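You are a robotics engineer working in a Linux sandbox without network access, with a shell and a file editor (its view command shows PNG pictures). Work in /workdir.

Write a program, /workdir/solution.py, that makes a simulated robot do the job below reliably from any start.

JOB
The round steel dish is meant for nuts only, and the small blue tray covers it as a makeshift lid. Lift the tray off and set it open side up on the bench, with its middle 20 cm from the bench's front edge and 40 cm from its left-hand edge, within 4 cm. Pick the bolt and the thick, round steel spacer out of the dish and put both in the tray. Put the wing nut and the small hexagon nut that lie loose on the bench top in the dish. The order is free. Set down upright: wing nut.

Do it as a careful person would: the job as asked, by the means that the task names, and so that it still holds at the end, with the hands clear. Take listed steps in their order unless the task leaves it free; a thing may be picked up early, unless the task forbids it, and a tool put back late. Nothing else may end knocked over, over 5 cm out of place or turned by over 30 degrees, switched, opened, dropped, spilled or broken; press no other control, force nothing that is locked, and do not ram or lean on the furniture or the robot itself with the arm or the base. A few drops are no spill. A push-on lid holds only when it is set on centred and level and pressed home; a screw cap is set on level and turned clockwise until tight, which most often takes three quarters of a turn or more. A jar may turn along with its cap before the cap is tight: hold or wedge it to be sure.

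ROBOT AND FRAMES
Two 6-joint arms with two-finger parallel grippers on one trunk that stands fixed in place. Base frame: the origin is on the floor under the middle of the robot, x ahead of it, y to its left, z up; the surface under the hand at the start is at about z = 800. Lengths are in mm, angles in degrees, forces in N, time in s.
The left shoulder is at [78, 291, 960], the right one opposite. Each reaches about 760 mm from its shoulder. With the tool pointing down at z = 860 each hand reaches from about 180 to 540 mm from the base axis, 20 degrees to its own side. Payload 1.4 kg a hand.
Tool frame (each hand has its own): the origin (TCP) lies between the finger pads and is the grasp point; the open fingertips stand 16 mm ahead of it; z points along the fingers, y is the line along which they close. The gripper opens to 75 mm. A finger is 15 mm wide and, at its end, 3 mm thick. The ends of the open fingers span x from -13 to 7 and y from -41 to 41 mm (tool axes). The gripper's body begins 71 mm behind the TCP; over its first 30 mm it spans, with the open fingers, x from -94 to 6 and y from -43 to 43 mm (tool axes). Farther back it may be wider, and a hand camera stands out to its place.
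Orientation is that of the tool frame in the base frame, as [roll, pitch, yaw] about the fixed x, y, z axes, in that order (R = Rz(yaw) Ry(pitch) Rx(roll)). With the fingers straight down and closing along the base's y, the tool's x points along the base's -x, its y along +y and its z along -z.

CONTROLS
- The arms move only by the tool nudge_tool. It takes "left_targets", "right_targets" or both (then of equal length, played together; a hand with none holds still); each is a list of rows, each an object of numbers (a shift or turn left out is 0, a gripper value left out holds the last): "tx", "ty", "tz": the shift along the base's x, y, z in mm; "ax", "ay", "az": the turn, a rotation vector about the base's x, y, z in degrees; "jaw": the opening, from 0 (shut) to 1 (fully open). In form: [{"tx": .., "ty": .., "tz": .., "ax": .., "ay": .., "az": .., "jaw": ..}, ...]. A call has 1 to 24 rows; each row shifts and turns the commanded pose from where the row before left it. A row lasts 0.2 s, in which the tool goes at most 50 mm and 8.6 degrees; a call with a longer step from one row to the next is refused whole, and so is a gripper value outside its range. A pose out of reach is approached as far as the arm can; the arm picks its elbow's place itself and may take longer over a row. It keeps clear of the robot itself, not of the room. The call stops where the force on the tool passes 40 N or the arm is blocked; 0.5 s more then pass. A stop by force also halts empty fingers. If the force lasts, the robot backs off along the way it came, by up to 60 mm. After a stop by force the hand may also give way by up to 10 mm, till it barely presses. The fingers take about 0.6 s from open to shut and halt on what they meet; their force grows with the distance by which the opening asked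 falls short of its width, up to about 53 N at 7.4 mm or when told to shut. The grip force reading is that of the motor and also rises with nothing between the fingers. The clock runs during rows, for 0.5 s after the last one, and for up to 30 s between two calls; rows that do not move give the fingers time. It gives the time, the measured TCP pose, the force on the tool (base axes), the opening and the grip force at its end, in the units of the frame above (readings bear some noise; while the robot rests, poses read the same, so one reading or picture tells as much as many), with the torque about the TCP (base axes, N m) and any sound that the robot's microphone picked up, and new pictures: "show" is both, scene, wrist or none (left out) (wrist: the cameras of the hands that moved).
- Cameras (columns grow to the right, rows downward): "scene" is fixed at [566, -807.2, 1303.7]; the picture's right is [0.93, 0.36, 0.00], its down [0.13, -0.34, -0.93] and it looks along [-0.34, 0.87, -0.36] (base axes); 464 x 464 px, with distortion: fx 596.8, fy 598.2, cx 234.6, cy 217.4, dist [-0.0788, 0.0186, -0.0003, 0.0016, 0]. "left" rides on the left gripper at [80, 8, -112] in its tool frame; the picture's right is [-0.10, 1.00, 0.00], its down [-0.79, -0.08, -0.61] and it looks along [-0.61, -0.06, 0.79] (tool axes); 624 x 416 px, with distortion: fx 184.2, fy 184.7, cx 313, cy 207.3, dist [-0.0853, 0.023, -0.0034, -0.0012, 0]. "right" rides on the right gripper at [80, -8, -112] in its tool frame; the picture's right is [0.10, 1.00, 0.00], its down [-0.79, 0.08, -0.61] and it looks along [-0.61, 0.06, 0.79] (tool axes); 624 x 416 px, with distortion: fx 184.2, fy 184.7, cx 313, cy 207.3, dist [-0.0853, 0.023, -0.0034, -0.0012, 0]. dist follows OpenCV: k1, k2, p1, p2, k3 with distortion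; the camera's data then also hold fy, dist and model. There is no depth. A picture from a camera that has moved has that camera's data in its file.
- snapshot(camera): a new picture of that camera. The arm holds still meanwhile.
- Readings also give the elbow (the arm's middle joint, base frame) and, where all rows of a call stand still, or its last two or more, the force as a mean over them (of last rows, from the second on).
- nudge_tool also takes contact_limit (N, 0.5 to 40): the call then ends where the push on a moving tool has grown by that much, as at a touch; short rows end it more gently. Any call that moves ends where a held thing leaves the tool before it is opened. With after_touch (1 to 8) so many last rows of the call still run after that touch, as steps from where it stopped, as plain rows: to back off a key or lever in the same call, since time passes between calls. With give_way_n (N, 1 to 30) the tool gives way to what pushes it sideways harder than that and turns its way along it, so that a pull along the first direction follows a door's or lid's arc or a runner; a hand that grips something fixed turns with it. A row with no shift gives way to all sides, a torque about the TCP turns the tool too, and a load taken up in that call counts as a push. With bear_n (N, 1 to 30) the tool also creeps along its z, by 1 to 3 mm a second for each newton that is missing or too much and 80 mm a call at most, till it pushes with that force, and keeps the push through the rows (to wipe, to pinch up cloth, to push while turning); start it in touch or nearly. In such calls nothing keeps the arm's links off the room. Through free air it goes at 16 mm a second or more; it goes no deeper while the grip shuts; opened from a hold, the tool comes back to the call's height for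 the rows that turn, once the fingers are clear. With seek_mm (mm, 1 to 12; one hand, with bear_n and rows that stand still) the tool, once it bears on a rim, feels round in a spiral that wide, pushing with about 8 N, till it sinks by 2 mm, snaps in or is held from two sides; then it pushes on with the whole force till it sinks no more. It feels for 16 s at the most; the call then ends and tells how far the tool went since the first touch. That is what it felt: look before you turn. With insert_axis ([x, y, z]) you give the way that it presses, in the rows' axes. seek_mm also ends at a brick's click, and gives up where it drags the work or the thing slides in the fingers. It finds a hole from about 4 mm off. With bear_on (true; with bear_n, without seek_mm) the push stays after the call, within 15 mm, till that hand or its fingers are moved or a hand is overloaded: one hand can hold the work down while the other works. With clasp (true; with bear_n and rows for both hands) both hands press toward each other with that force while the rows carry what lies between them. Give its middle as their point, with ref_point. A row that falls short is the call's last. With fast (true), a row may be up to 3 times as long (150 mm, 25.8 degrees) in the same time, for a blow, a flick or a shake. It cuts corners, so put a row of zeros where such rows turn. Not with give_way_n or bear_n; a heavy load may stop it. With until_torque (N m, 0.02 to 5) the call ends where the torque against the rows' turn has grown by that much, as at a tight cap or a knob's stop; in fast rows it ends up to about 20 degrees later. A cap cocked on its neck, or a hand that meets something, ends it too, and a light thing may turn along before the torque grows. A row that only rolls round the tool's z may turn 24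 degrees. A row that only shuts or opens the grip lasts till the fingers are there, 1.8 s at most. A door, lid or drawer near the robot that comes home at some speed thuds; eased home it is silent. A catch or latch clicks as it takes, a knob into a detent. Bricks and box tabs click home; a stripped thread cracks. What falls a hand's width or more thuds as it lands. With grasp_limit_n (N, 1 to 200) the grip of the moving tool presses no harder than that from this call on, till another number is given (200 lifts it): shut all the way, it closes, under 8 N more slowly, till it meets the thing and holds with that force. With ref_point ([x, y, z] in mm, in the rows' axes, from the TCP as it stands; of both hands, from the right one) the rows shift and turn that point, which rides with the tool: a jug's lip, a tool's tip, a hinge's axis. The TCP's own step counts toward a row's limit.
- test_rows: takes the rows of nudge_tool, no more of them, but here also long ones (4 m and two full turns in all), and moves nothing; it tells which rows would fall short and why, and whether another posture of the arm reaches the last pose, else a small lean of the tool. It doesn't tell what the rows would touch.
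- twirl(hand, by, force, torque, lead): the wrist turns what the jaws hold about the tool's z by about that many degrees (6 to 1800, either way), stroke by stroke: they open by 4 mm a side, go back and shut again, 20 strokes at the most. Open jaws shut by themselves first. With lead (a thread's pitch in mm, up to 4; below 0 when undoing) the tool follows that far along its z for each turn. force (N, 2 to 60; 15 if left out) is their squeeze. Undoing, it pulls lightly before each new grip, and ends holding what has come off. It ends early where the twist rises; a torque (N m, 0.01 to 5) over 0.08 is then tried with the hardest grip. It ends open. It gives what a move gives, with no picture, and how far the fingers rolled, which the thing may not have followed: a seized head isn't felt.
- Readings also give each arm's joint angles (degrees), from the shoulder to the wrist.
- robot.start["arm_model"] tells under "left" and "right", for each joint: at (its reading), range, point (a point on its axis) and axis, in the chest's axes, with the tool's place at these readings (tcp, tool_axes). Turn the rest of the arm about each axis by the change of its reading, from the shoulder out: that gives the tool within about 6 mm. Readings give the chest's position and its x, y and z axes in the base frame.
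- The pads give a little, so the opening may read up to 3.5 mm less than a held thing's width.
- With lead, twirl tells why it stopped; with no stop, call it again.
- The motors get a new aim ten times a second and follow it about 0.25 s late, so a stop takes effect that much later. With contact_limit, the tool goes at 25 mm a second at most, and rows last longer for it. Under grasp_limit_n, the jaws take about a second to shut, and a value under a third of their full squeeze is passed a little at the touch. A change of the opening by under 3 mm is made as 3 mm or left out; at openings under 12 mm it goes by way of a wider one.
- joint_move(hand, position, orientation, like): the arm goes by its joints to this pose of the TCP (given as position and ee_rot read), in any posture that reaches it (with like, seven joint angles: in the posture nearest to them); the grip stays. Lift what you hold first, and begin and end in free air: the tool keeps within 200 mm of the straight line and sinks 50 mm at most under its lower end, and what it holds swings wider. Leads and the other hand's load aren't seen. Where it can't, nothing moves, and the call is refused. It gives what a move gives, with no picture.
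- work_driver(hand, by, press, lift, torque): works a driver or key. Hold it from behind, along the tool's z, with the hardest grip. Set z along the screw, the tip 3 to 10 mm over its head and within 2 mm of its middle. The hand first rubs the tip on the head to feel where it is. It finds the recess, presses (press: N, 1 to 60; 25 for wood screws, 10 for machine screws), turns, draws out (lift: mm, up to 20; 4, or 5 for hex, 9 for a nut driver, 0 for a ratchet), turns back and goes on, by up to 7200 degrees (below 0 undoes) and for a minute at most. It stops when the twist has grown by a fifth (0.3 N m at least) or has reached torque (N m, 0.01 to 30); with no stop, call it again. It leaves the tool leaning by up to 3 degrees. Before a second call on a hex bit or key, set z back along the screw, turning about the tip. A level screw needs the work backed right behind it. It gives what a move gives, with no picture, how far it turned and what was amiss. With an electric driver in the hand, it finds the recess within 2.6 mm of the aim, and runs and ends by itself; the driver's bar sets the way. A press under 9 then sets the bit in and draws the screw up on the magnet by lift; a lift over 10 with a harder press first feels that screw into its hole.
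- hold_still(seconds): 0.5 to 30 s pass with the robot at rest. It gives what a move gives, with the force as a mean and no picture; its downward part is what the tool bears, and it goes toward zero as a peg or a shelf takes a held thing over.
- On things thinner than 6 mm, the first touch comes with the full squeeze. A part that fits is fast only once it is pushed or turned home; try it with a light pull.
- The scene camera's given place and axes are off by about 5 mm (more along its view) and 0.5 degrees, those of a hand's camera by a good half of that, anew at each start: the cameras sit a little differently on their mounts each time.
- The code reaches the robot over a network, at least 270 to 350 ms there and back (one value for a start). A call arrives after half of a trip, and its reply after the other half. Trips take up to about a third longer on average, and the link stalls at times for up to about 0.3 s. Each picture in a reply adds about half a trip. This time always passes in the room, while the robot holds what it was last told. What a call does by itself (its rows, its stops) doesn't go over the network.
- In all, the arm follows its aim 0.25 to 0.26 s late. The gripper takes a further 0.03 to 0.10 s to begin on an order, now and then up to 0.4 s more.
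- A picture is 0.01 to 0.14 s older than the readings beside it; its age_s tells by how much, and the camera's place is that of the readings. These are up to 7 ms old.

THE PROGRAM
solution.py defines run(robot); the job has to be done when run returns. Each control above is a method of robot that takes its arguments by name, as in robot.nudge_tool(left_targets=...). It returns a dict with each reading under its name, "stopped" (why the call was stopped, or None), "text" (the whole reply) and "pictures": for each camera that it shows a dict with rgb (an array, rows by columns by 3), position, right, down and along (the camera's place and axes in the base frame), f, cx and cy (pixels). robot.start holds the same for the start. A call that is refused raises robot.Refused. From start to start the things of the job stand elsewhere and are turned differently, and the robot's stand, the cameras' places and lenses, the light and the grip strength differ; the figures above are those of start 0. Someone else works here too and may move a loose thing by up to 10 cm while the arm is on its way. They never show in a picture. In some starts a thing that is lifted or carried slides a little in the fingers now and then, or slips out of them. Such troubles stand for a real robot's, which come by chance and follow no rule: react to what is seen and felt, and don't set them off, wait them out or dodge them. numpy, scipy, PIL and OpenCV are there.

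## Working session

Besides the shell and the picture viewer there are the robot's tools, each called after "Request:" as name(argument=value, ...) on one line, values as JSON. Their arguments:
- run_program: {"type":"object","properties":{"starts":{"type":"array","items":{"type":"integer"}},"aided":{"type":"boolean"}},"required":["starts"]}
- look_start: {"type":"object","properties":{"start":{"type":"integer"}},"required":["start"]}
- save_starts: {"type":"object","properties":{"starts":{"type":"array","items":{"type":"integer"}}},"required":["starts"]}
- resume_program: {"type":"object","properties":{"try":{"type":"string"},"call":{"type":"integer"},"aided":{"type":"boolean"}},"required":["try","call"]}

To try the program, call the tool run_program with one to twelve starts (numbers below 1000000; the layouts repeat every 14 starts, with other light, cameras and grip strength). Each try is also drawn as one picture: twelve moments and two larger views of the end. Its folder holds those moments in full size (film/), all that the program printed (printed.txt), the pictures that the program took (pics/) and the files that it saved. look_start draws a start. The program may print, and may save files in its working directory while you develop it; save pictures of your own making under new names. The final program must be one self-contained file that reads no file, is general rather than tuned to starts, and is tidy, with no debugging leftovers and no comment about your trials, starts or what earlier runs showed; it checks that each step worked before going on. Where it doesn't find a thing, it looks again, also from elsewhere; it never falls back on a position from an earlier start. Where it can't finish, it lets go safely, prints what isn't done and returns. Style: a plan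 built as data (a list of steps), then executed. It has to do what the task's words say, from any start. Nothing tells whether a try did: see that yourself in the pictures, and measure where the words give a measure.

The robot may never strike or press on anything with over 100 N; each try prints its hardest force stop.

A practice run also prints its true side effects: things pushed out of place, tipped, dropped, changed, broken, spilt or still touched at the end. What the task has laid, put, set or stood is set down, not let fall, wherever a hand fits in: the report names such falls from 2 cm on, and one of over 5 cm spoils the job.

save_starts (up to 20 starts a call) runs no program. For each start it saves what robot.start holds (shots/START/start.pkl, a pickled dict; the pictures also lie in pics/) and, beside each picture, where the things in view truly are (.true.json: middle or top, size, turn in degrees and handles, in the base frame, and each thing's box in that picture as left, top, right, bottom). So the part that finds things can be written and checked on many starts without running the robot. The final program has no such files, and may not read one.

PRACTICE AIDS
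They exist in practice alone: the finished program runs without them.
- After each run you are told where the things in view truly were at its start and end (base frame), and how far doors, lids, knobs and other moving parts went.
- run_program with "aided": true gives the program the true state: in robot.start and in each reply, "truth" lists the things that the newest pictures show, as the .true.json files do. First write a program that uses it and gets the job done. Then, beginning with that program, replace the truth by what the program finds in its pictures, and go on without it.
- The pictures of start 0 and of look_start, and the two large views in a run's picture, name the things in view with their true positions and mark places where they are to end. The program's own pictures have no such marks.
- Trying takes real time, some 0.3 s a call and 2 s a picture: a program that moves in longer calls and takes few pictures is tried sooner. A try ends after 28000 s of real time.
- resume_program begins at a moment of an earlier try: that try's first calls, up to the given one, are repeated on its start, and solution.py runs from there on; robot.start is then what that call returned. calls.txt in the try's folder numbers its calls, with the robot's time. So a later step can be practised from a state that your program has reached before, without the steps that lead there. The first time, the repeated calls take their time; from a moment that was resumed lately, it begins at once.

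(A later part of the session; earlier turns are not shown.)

```bash
cd /workdir; ls runs/002_start2 runs/002_start2/pics | head -40; cut -c1-260 runs/002_start2/printed.txt | head -60
```

```text
runs/002_start2:
calls.txt
film
film.png
log.pkl
pics
printed.txt
solution.py

runs/002_start2/pics:
000_left.json
000_left.png
000_right.json
000_right.png
000_scene.json
000_scene.png
002_left.json
002_left.png
003_left.json
003_left.png
005_left.json
005_left.png
006_left.json
006_left.png
007_left.json
007_left.png
008_left.json
008_left.png
010_left.json
010_left.png
011_left.json
011_left.png
013_left.json
013_left.png
014_left.json
014_left.png
015_left.json
015_left.png
017_left.json
017_left.png
[{'name': 'fuse tray', 'centre': [424.0, 20.0, 850.0], 'size': [130.0, 70.0, 16.0], 'yaw': -90.0, 'tilt': 0, 'foot_top_z': [842.0, 858.0]}, {'name': 'workbench top', 'top': [500.0, -40.0, 800.0], 'size': [540.0, 440.0], 'yaw': -90.0}, {'name': 'fuse tray', 'to
right cmd [ 280. -300. 1000.] err [ 1.  0. -1.] rot [-0.2  0.2 -0.1] F [2.6, 0.4, 1.2] gap 75.0 0.1 q [0.1, -1.3, 0.0, 101.6, 79.9, 90.2, 0.2] None t 2.1
left cmd [ 330.  120. 1000.] err [-1.1  0.4  1.2] rot [-0.4 -0.5 -0.4] F [-4.0, 2.3, -2.1] gap 75.0 0.0 q [29.8, 19.5, 0.0, 76.7, 83.1, 89.9, 29.4] None t 3.8
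left cmd [ 400.  120. 1000.] err [-8.2 -9.2 -4. ] rot [-2.5 -4.6  0.2] F [-7.6, 4.4, -5.6] gap 75.0 0.1 q [26.7, 29.8, 0.0, 62.5, 82.4, 89.9, 26.8] None t 5.2
left cmd [ 400.   40. 1000.] err [-4.2 61.6 -3. ] rot [-3.  -5.4  0.1] F [-5.3, 3.1, -4.4] gap 75.0 0.1 q [27.5, 30.9, 0.0, 60.5, 82.3, 89.8, 27.6] None t 6.4
left cmd [ 330.   40. 1000.] err [-24.1  71.2  -2.5] rot [-0.2  0.  -0.1] F [4.0, -0.6, 2.4] gap 75.0 0.1 q [33.0, 16.3, 0.0, 81.9, 81.7, 89.8, 32.9] None t 8.3
left cmd [ 330.  120. 1000.] err [-23.8  68.9  -4.3] rot [-0.   0.1  0.2] F [3.2, -2.1, 1.9] gap 75.0 0.0 q [20.8, 8.6, 0.0, 91.8, 79.7, 90.0, 21.1] None t 10.1
left cmd [ 330.  120. 1000.] err [-24.7  69.2  -4.2] rot [ 0.  -0.2 -0.7] F [2.6, -0.9, 1.2] gap 75.0 0.2 q [17.5, 5.4, 0.0, 95.3, 79.1, 90.1, 46.8] None t 12.3
left cmd [ 330.  120. 1000.] err [-26.   72.1  -2.6] rot [-0.6 -0.5  0.7] F [-3.7, 1.7, -2.0] gap 75.0 0.0 q [24.4, 7.8, 0.0, 92.2, 79.3, 89.7, -4.8] None t 15.3
left cmd [ 330.  120. 1000.] err [-22.2  70.2  -4.3] rot [-0.3  0.2  0.5] F [3.0, -0.8, 1.4] gap 75.0 0.1 q [29.6, 6.9, 0.0, 93.6, 79.5, 89.7, -39.9] None t 17.9
left cmd [ 330.  120. 1000.] err [-13.6  66.4  -9.1] rot [ -4.5  -9.6 -27.9] F [-4.5, 2.0, -3.8] gap 75.0 0.0 q [23.6, 16.0, 0.0, 84.8, 84.1, 88.4, -4.7] None t 20.1
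left cmd [ 330.  120. 1000.] err [-25.3  70.9  -5.8] rot [ 10.   -5.2 -25.3] F [1.3, 0.4, 0.2] gap 75.0 0.1 q [31.1, -7.3, 0.0, 108.4, 61.9, 102.0, 2.4] None t 22.4
left cmd [ 330.  120. 1000.] err [-26.9  71.4  -5.3] rot [  2.4   1.5 -27.8] F [-2.5, 3.0, -1.3] gap 75.0 0.2 q [33.5, 10.8, 0.0, 91.4, 81.4, 106.7, 5.9] None t 24.4
left cmd [ 330.  120. 1000.] err [-24.7  70.4  -5.7] rot [  3.5 -12.2 -24.4] F [1.8, -1.2, 0.9] gap 75.0 0.0 q [18.8, -0.7, 0.0, 101.5, 69.1, 79.8, -6.3] None t 26.6
left cmd [ 330.  120. 1000.] err [-25.9  71.5  -5. ] rot [  3.   -6.  -27.2] F [-3.8, 2.6, -2.1] gap 75.0 0.0 q [26.7, 3.8, 0.0, 96.8, 74.3, 94.3, -0.6] None t 28.5
left cmd [424.  20. 930.] err [-25.8  71.5  -3.9] rot [  2.5  -6.4 -27.4] F [-4.5, 3.9, -1.9] gap 75.0 0.0 q [32.9, 33.8, 0.0, 72.3, 68.7, 94.4, 5.3] None t 30.7
left cmd [424.  20. 930.] err [-24.6  72.4  -8.5] rot [ -1.2  -5.9 -26.4] F [3.2, -1.6, 0.0] gap 75.0 0.1 q [35.7, 31.2, 0.0, 77.7, 65.3, 91.2, -35.8] None t 33.3
left cmd [424.  20. 930.] err [-25.4  72.   -8.8] rot [ -5.4  -2.6 -26.7] F [3.7, -2.3, 1.0] gap 75.0 0.1 q [36.1, 25.7, 0.0, 85.8, 64.0, 86.0, -80.4] None t 35.9
left cmd [424.  20. 930.] err [-25.   69.3  -2.5] rot [  5.8  -2.5 -27.8] F [-2.5, 1.6, -0.7] gap 75.0 0.0 q [29.9, 35.5, 0.0, 69.3, 74.4, 96.2, 46.9] None t 40.7
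left cmd [ 424. -140.  930.] err [ 10.  100.    1.2] rot [ -5.5 -15.2  -1.9] F [-12.4, 11.2, -8.5] gap 75.0 0.1 q [42.6, 56.4, 0.0, 31.5, 76.9, 96.0, 19.8] None t 42.9
left cmd [ 424. -140.  860.] err [-20.9 127.7   1.2] rot [ 1.4 -7.2 -2.7] F [9.6, -7.5, 3.1] gap 75.0 0.1 q [42.5, 54.1, 0.0, 52.0, 69.4, 95.8, 19.6] None t 44.7
left cmd [ 424. -140.  930.] err [  4.  104.7  -4. ] rot [ -4.4 -13.7  -2.4] F [-12.8, 12.5, -8.5] gap 75.0 0.1 q [42.6, 55.8, 0.0, 33.7, 77.2, 95.7, 19.5] None t 46.6
left cmd [316. 159. 930.] err [-23.6 130.7  -5.1] rot [ 4.5 -5.2 -3.2] F [4.8, -1.3, 1.5] gap 75.0 0.0 q [5.7, -2.3, 0.0, 118.9, 58.5, 94.9, 2.3] None t 49.6
left cmd [316. 159. 870.] err [-25.  130.4  -2.8] rot [ 4.5 -6.  -3.2] F [-0.4, -0.1, 2.5] gap 75.0 0.1 q [5.7, 1.3, 0.0, 129.3, 43.8, 94.9, 2.3] None t 51.4
left cmd [368. 199. 870.] err [-26.8 129.5  -5. ] rot [ 4.5 -5.8 -3.2] F [-2.8, -1.7, -0.2] gap 75.0 0.1 q [-2.5, 11.6, 0.0, 118.2, 44.0, 94.1, -5.9] None t 53.2
left cmd [368. 199. 850.] err [-28.9 128.5  -5. ] rot [ 6.  -2.3 -4. ] F [-3.5, -1.6, 1.1] gap 75.0 0.2 q [-5.5, 15.5, 0.0, 118.3, 43.1, 95.6, 20.3] None t 55.4
left cmd [368. 199. 930.] err [-27.8 131.7 -11.2] rot [ 4.5 -4.7 -2.5] F [-0.6, 0.5, -0.9] gap 75.0 0.0 q [-3.0, 8.5, 0.0, 109.0, 57.5, 94.1, -5.7] None t 57.6
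left cmd [ 330.  120. 1000.] err [-26.9 130.2  -9.9] rot [ 4.  -4.3 -3.4] F [0.0, -0.2, -1.4] gap 75.0 0.0 q [13.1, 1.1, 0.0, 100.7, 74.8, 94.7, 9.5] None t 59.7
time_s: 59.7
left_position: [303.1, 250.2, 990.1]
left_ee_rot: [175.9, 4.2, 176.4]
left_contact_force: [0.0, -0.2, -1.4]
left_mean force: [-0.38, 0.35, -2.6]
left_moment: [-0.07, 0.0, -0.04]
left_finger_gap: 75.0
left_gripper_force: 0.0
left_joint angles: [13.1, 1.1, 0.0, 100.7, 74.8, 94.7, 9.5]
left_elbow: [83.8, 293.9, 1224.0]
right_position: [280.2, -299.9, 998.8]
right_ee_rot: [-179.9, -0.2, 179.9]
right_contact_force: [0.8, -0.6, -0.3]
right_mean force: [1.24, -0.14, 0.53]
right_moment: [-0.07, 0.04, -0.03]
right_finger_gap: 75.0
right_gripper_force: 0.1
right_joint angles: [0.1, -1.5, 0.0, 101.9, 79.8, 90.1, 0.2]
right_elbow: [72.9, -300.1, 1224.1]
left joints allow a turn about the tool's z of: [130.0, -110.0]
chest position: [0.0, 0.1, 960.0]
chest axes: [[1.0, 0.0, 0.0], [0.0, 1.0, 0.0], [0.0, 0.0, 1.0]]
{'stopped': None, 'text': 'left hand would fall short: row 4, 5 (row 4: joint 4 at its end (1 is at the shoulder); short by 49.0 mm and 0.0 degrees; no clear posture reaches the last pose from here; it does with the tool turned by [-2.0, -30.0, -2.0] degrees a
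```

View /workdir/runs/002_start2/film.png

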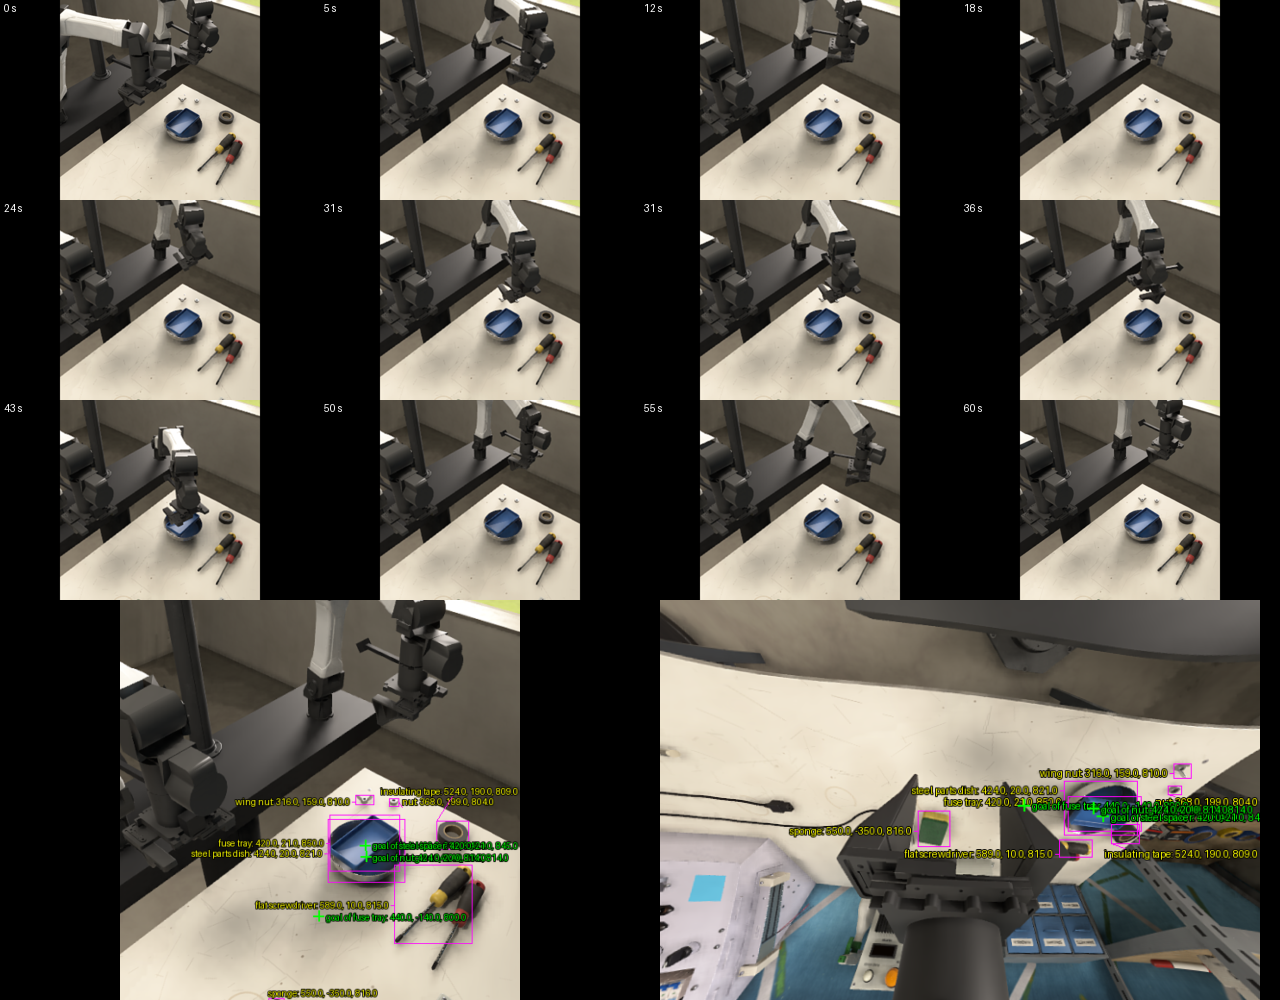

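```bash
cd /workdir; cat > dev/kin0.py <<'E'
import pickle,numpy as np,cv2,sys
from scipy.spatial.transform import Rotation as Rot
L=pickle.load(open('runs/002_start2/log.pkl','rb'))
st=L[0][2]
def fk(m,q):
    R=np.eye(3);t=np.zeros(3)
    for a,p,d in zip(m['axis'],m['point'],np.array(q)-m['at']):
        a=np.array(a)
        if not a.any(): continue
        r=Rot.from_rotvec(a/np.linalg.norm(a)*d,degrees=True).as_matrix()
        t=t+R@(np.array(p)-r@p);R=R@r
    return R@np.array(m['tool_axes']).T, R@m['tcp']+t
for n,kw,r in L:
    if 'left_position' not in r: continue
    R,t=fk(st['arm_model']['left'],r['left_joint angles'])
    t=np.array(r['chest axes']).T@t+r['chest position']
    Rr=Rot.from_euler('xyz',r['left_ee_rot'],degrees=True)
    s=''
    if 'left' in r['pictures']:
        p=r['pictures']['left'];Rc=np.array([p['right'],p['down'],p['along']]).T
        s=(np.round(Rr.inv().apply(p['position']-r['left_position']),1),np.round(Rot.from_matrix(Rr.as_matrix().T@Rc).as_rotvec(degrees=True),1))
    print(np.round(t-r['left_position'],1),np.round((Rot.from_matrix(R)*Rr.inv()).as_rotvec(degrees=True),2),*s)
ims=[r['pictures']['left']['rgb'] for n,kw,r in L if 'left' in r['pictures']]
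sel=[1,2,8,14,15,16,17,19,22,23,24,26]
cv2.imwrite('view/a.png',np.vstack([np.hstack([ims[i] for i in sel[j:j+3]]) for j in range(0,12,3)])[:,:,::-1])
for s in (1,2,3):
    print(pickle.load(open(f'shots/{s}/start.pkl','rb'))['arm_model']['left'])
E
python3 dev/kin0.py
```

```text
[0.3 0.1 0. ] [ 0.02 -0.08 -0.01] [  80.6    7.4 -111.5] [-28.4 -31.3  91.7]
[ 0.2 -0.   0. ] [ 0.02 -0.08 -0.01]
[0.3 0.3 0.1] [-0.03 -0.07 -0.  ] [  80.6    7.3 -111.6] [-28.3 -31.3  91.7]
[-0.  -0.1  0.4] [ 0.02 -0.09 -0.11] [  80.7    7.6 -111.8] [-28.4 -31.3  91.8]
[ 0.1 -0.   0.5] [-0.1  -0.09  0.02] [  80.6    7.5 -111.4] [-28.4 -31.3  91.7]
[-0.4  0.2  0.1] [-0.02  0.02 -0.  ] [  80.7    7.5 -111.3] [-28.3 -31.3  91.8]
[ 0.4  0.5 -0.1] [ 0.04 -0.01  0.1 ] [  80.5    7.5 -111.5] [-28.4 -31.2  91.7]
[0.2 0.1 0.1] [ 0.03 -0.   -0.  ] [  80.7    7.6 -111.5] [-28.4 -31.2  91.8]
[-0.   0.4 -0.1] [ 0.04 -0.05  0.1 ] [  80.2    7.1 -111.4] [-28.4 -31.3  91.7]
[0.3 0.4 0.3] [ 0.04 -0.07 -0.  ] [  79.8    7.1 -111.6] [-28.4 -31.4  91.7]
[0.2 0.4 0.2] [ 0.03  0.04 -0.02] [  80.1    7.2 -111.4] [-28.3 -31.3  91.8]
[-0.3 -0.  -0.1] [ 0.03  0.11 -0.05] [  80.1    7.2 -111.9] [-28.3 -31.3  91.8]
[ 0.4 -0.4  0.1] [-0.07 -0.09 -0.05] [  80.     7.4 -111.6] [-28.3 -31.4  91.7]
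[-0.1  0.1  0.2] [-0.05 -0.04 -0.03] [  80.3    7.  -111.5] [-28.4 -31.3  91.7]
[ 0.1  0.2 -0.4] [0.07 0.01 0.1 ] [  80.3    6.9 -111.4] [-28.4 -31.3  91.7]
[-0.1  0.2 -0.1] [0.01 0.01 0.01] [  80.8    6.9 -111.5] [-28.4 -31.3  91.7]
[-0.2 -0.1 -0.4] [0.09 0.05 0.  ] [  79.5    7.  -111.7] [-28.3 -31.4  91.7]
[0.2 0.3 0. ] [-0.06  0.05  0.08] [  79.2    7.6 -111.5] [-28.5 -31.5  91.6]
[-0.2 -0.2 -0.3] [ 0.05  0.04 -0.12] [  80.9    7.4 -111.3] [-28.4 -31.3  91.8]
[ 0.  -0.4  0.5] [ 0.02 -0.13 -0.04] [  80.3    6.9 -111.7] [-28.5 -31.3  91.7]
[ 0.   0.8 -0.1] [ 0.06 -0.01  0.02] [  80.6    7.3 -111.3] [-28.4 -31.4  91.7]
[-0.2 -0.3  0.5] [-0.06 -0.01 -0.06] [  80.2    7.1 -111.7] [-28.4 -31.3  91.7]
[-0.3 -0.3  0.2] [ 0.  0. -0.] [  80.8    6.9 -111.6] [-28.4 -31.3  91.7]
[-0.2  0.1 -0.1] [-0.02  0.11 -0.  ] [  80.5    7.2 -111.9] [-28.3 -31.3  91.8]
[-0.1  0.3  0.1] [ 0.02 -0.05 -0.02] [  80.8    7.1 -111.4] [-28.4 -31.3  91.7]
[0.3 0.5 0.3] [ 0.01 -0.05 -0.03] [  80.8    7.9 -111.7] [-28.4 -31.3  91.8]
[-0.1  0.3 -0. ] [-0.02  0.03 -0.01] [  80.6    7.6 -111.6] [-28.3 -31.3  91.7]
[-0.  -0.1  0. ] [-0.02  0.07 -0.01] [  80.4    7.2 -111.7] [-28.3 -31.3  91.8]
{'at': [31.9, 17.12, 0.0, 80.58, 82.2, 89.54, 31.64], 'range': [[-148.0, 173.0], [-88.0, 118.0], [0.0, 0.0], [2.0, 175.0], [-88.0, 88.0], [2.0, 178.0], [-118.0, 118.0]], 'point': [[60.0, 300.0, -40.9], [77.0, 289.4, 0.0], [77.0, 289.4, 0.0], [143.0, 248.3, 252.3], [355.9, 115.8, 278.9], [389.6, 94.9, 205.0], [355.9, 115.5, 169.6]], 'axis': [[0.0, 0.0, -1.0], [0.5284, 0.849, 0.0], [0.0, 0.0, 0.0], [0.5284, 0.849, 0.0], [0.5284, 0.849, 0.0], [0.849, -0.5284, 0.0017], [0.0028, 0.0077, 1.0]], 'slides': [False, False, False, False, False, False, False], 'tcp': [311.6, 114.7, 38.7], 'tool_axes': [[-1.0, 0.0045, 0.0028],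 [0.0045, 1.0, -0.0077], [-0.0028, -0.0077, -1.0]]}
{'at': [25.09, 5.49, 0.0, 94.5, 79.24, 89.37, 24.99], 'range': [[-148.0, 173.0], [-88.0, 118.0], [0.0, 0.0], [2.0, 175.0], [-88.0, 88.0], [2.0, 178.0], [-118.0, 118.0]], 'point': [[60.0, 300.0, -40.9], [78.1, 291.5, 0.0], [78.1, 291.5, 0.0], [101.0, 280.8, 262.8], [328.9, 174.1, 279.4], [365.6, 156.9, 205.9], [330.1, 173.1, 170.1]], 'axis': [[0.0, 0.0, -1.0], [0.4241, 0.9056, 0.0], [0.0, 0.0, 0.0], [0.4241, 0.9056, 0.0], [0.4241, 0.9056, 0.0], [0.9056, -0.424, 0.0135], [-0.0076, 0.0156, 0.9999]], 'slides': [False, False, False, False, False, False, False], 'tcp': [287.1, 171.1, 38.8], 'tool_axes': [[-1.0, 0.0018, -0.0076], [0.002, 0.9999, -0.0156], [0.0076, -0.0156, -0.9999]]}
{'at': [25.95, 6.78, 0.0, 93.3, 79.83, 89.94, 25.82], 'range': [[-148.0, 173.0], [-88.0, 118.0], [0.0, 0.0], [2.0, 175.0], [-88.0, 88.0], [2.0, 178.0], [-118.0, 118.0]], 'point': [[60.0, 300.0, -40.9], [78.0, 291.2, 0.0], [78.0, 291.2, 0.0], [106.0, 277.6, 262.2], [332.4, 167.4, 278.3], [368.0, 150.1, 204.4], [332.5, 167.4, 169.0]], 'axis': [[0.0, 0.0, -1.0], [0.4375, 0.8992, 0.0], [0.0, 0.0, 0.0], [0.4375, 0.8992, 0.0], [0.4375, 0.8992, 0.0], [0.8992, -0.4375, 0.0015], [-0.0008, 0.0016, 1.0]], 'slides': [False, False, False, False, False, False, False], 'tcp': [288.6, 167.2, 38.0], 'tool_axes': [[-1.0, 0.0022, -0.0009], [0.0022, 1.0, -0.0016], [0.0008, -0.0016, -1.0]]}
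```

View /workdir/view/a.png

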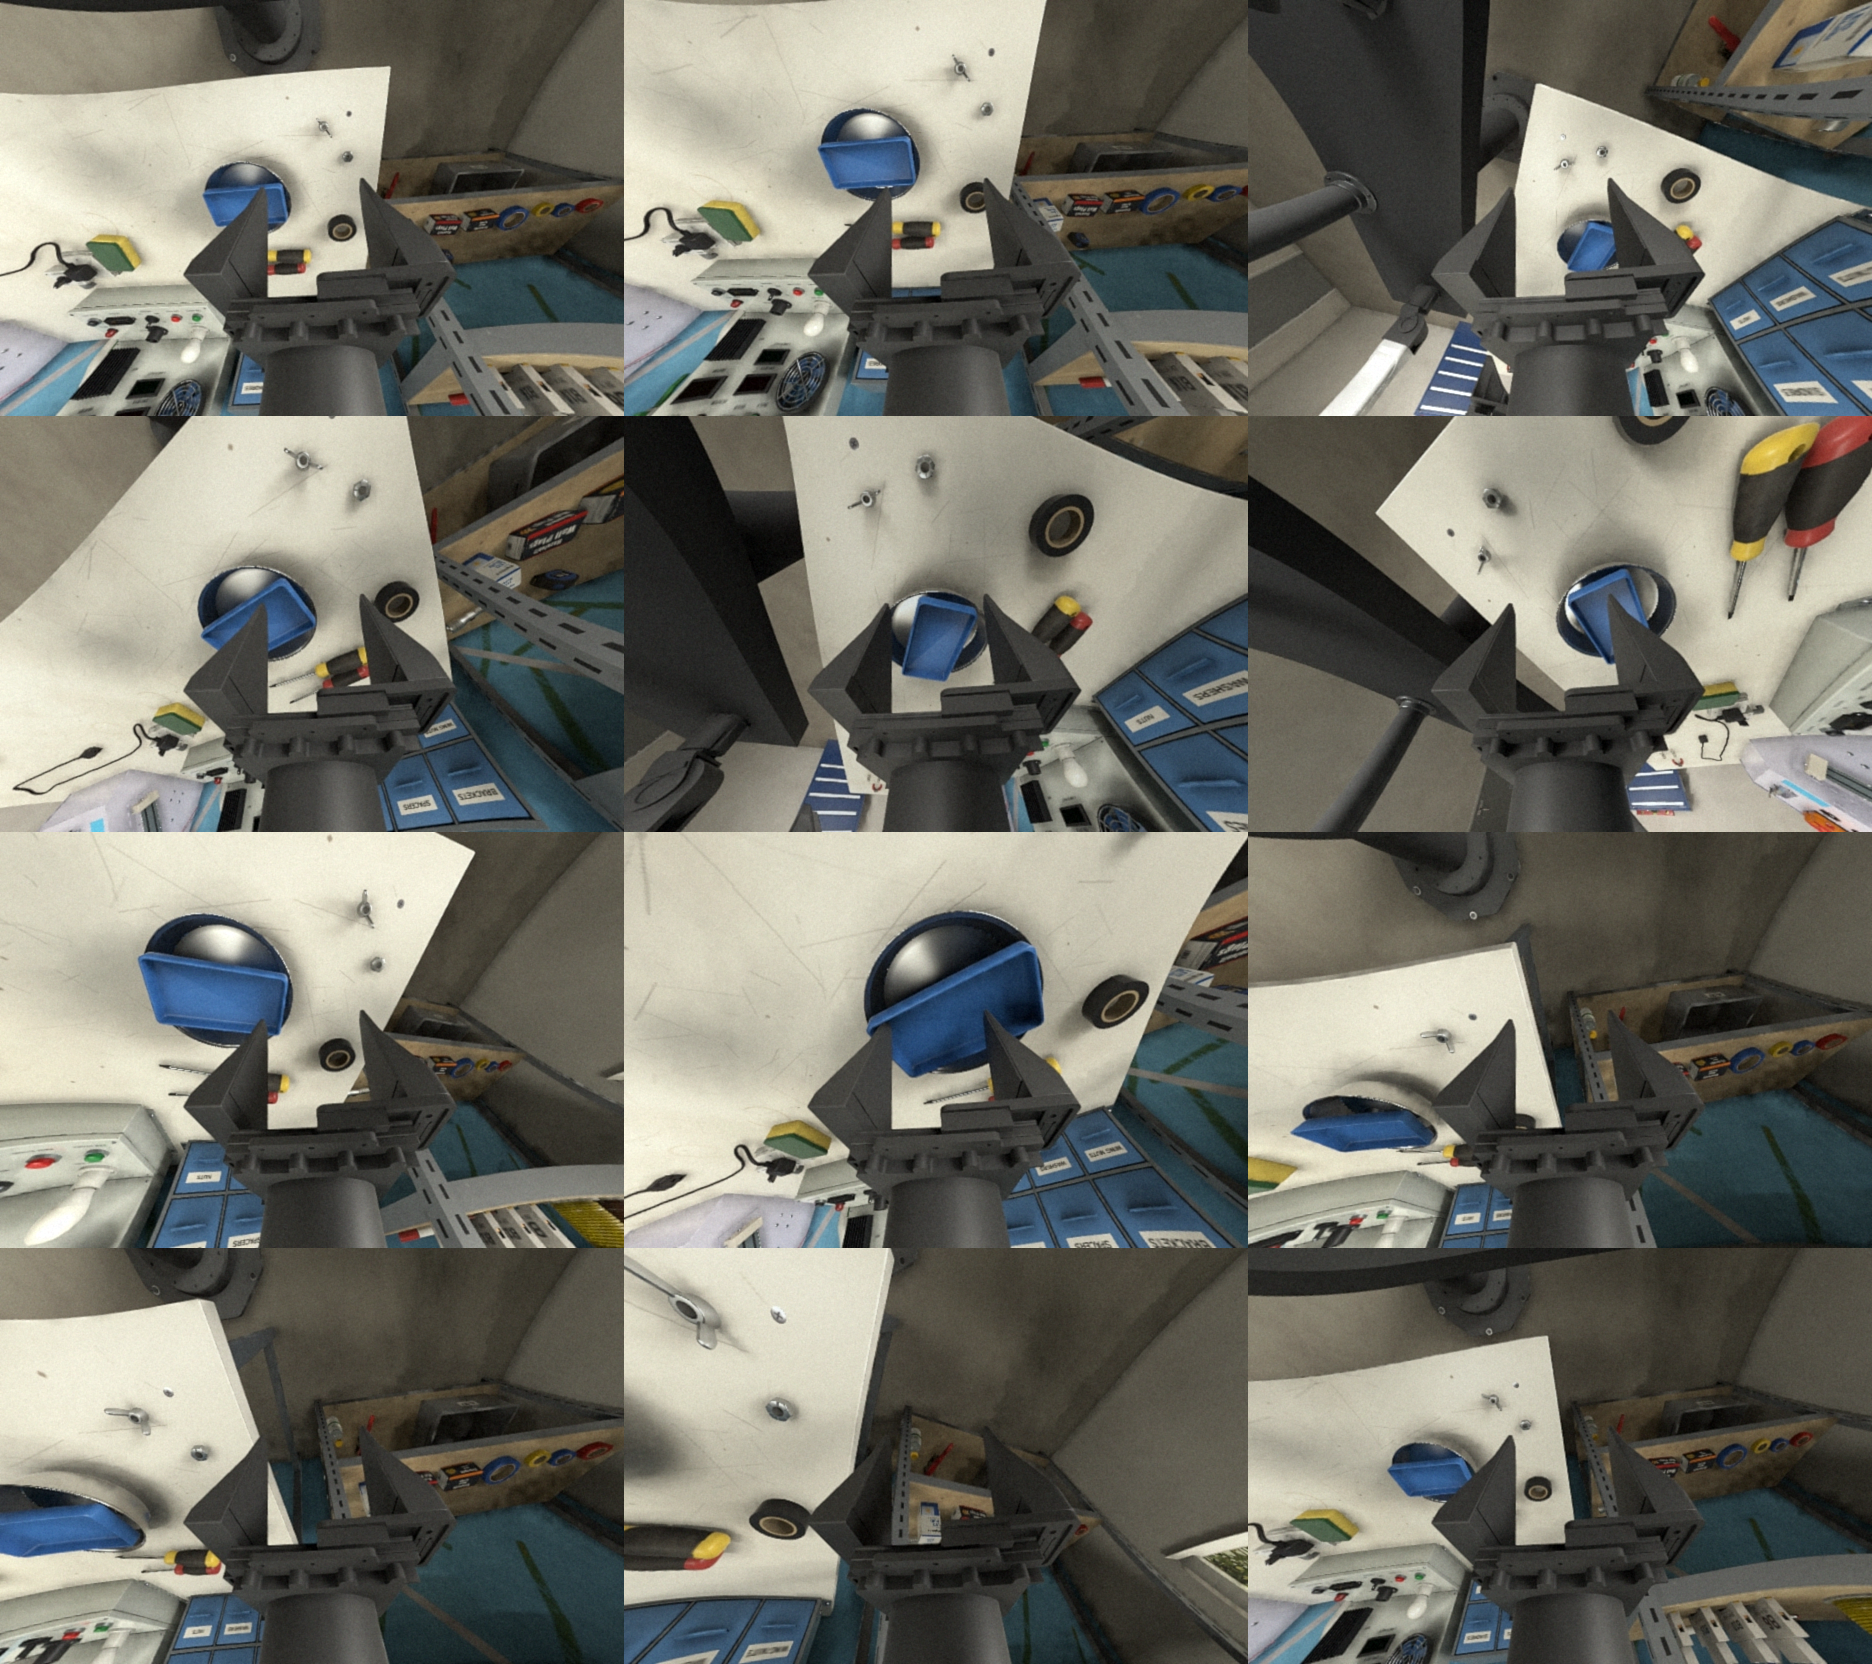

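```bash
cd /workdir; cat > dev/rec_head.py <<'E'
import numpy as np, pickle, time
from scipy.spatial.transform import Rotation as Rot
LOG=[]
DOWN=Rot.from_euler('xyz',[180,0,180],degrees=True)
def ori(yaw=0,pitch=0,roll=0):
    return Rot.from_euler('z',yaw,degrees=True)*Rot.from_euler('y',pitch,degrees=True)*Rot.from_euler('x',roll,degrees=True)*DOWN
class Rig:
    def __init__(s,robot):
        s.r=robot; s.last=robot.start; s.cmd={}
        for h in('left','right'): s.sync(h)
        LOG.append(('start',{},robot.start))
    def sync(s,h):
        s.cmd[h]=(np.array(s.last[h+'_position']),Rot.from_euler('xyz',s.last[h+'_ee_rot'],degrees=True))
    def call(s,name,**kw):
        r=getattr(s.r,name)(**kw); LOG.append((name,dict(kw,cmd={h:(p.copy(),R.as_matrix()) for h,(p,R) in s.cmd.items()}),r))
        if 'left_position' in r: s.last=r
        return r
    def go(s,show=None,step=40,still=2,jaw=None,extra={},**tg):
        n=1
        D={}
        for h,(p,R) in tg.items():
            p0,R0=s.cmd[h]; d=np.array(p,float)-p0; w=(R*R0.inv()).as_rotvec(degrees=True); D[h]=(d,w)
            n=max(n,int(np.ceil(np.linalg.norm(d)/step)),int(np.ceil(np.linalg.norm(w)/8)))
            s.cmd[h]=(np.array(p,float),R)
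        n=min(n,24-still)
        kw={}
        for h,(d,w) in D.items():
            row=dict(zip(['tx','ty','tz','ax','ay','az'],map(float,np.r_[d,w]/n)))
            if jaw is not None: row['jaw']=jaw
            kw[h+'_targets']=[row]*n+[{'tx':0.0}]*still
        if show: kw['show']=show
        r=s.call('nudge_tool',**kw,**extra)
        for h in tg:
            p,R=s.cmd[h]
            e=np.array(r[h+'_position'])-p;w=(Rot.from_euler('xyz',r[h+'_ee_rot'],degrees=True)*R.inv()).as_rotvec(degrees=True)
            print(h[0],np.round(p).astype(int),'err',np.round(e,1),'rot',np.round(w,1),'F',r[h+'_contact_force'],'gap',r[h+'_finger_gap'],r[h+'_gripper_force'],'q',r[h+'_joint angles'],r['stopped'],'t',r['time_s'])
            ex=[k for k in r if k not in s.r.start and 'mean force' not in k and 'joints allow' not in k]
            if ex: print('   EXTRA',{k:r[k] for k in ex})
            if np.linalg.norm(e)>18 or np.linalg.norm(w)>3.5 or r['stopped']: s.sync(h); print('   sync')
        return r
def save():
    pickle.dump(LOG,open('log.pkl','wb'))
def truth(r,name,key='centre'):
    for t in r['truth']:
        if t['name']==name and key in t: return t
E
cat dev/rec_head.py > solution.py; cat >> solution.py <<'E'
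def run(robot):
    g=Rig(robot)
    try:
        def P(sg,r,az,z,yaw=0,pitch=0,roll=0):
            a=np.radians(az*sg)
            return ([60+r*np.cos(a),300*sg+r*np.sin(a),z],ori((az+yaw)*sg,pitch,roll*sg))
        g.go(left=P(1,280,-20,990,20),right=P(-1,280,-20,990,20),show='wrist')
        seq=[(320,-20,990,20),(320,-30,970,30),(260,-30,970,30),(260,-15,970,15),(320,-20,940,20),(380,-25,930,25),(380,-25,930,0),(380,-25,930,-40),(380,-25,930,-70),(380,-25,930,0),(380,-25,930,60),(380,-25,930,0),
          (380,-25,930,0,-15),(450,-20,930,0,-15),(500,-20,930,0,-25),(420,-20,930,0,-15,12),(420,-20,930,0,-15,-12),(420,-20,930,0,-15),(330,-20,930,0,0),(260,-25,930,25,0),(260,-25,910,25,10),(280,-20,990,20)]
        for s in seq:
            g.go(left=P(1,*s),right=P(-1,*s),show='wrist')
    finally:
        save()
E
```

```text
(no output)
```

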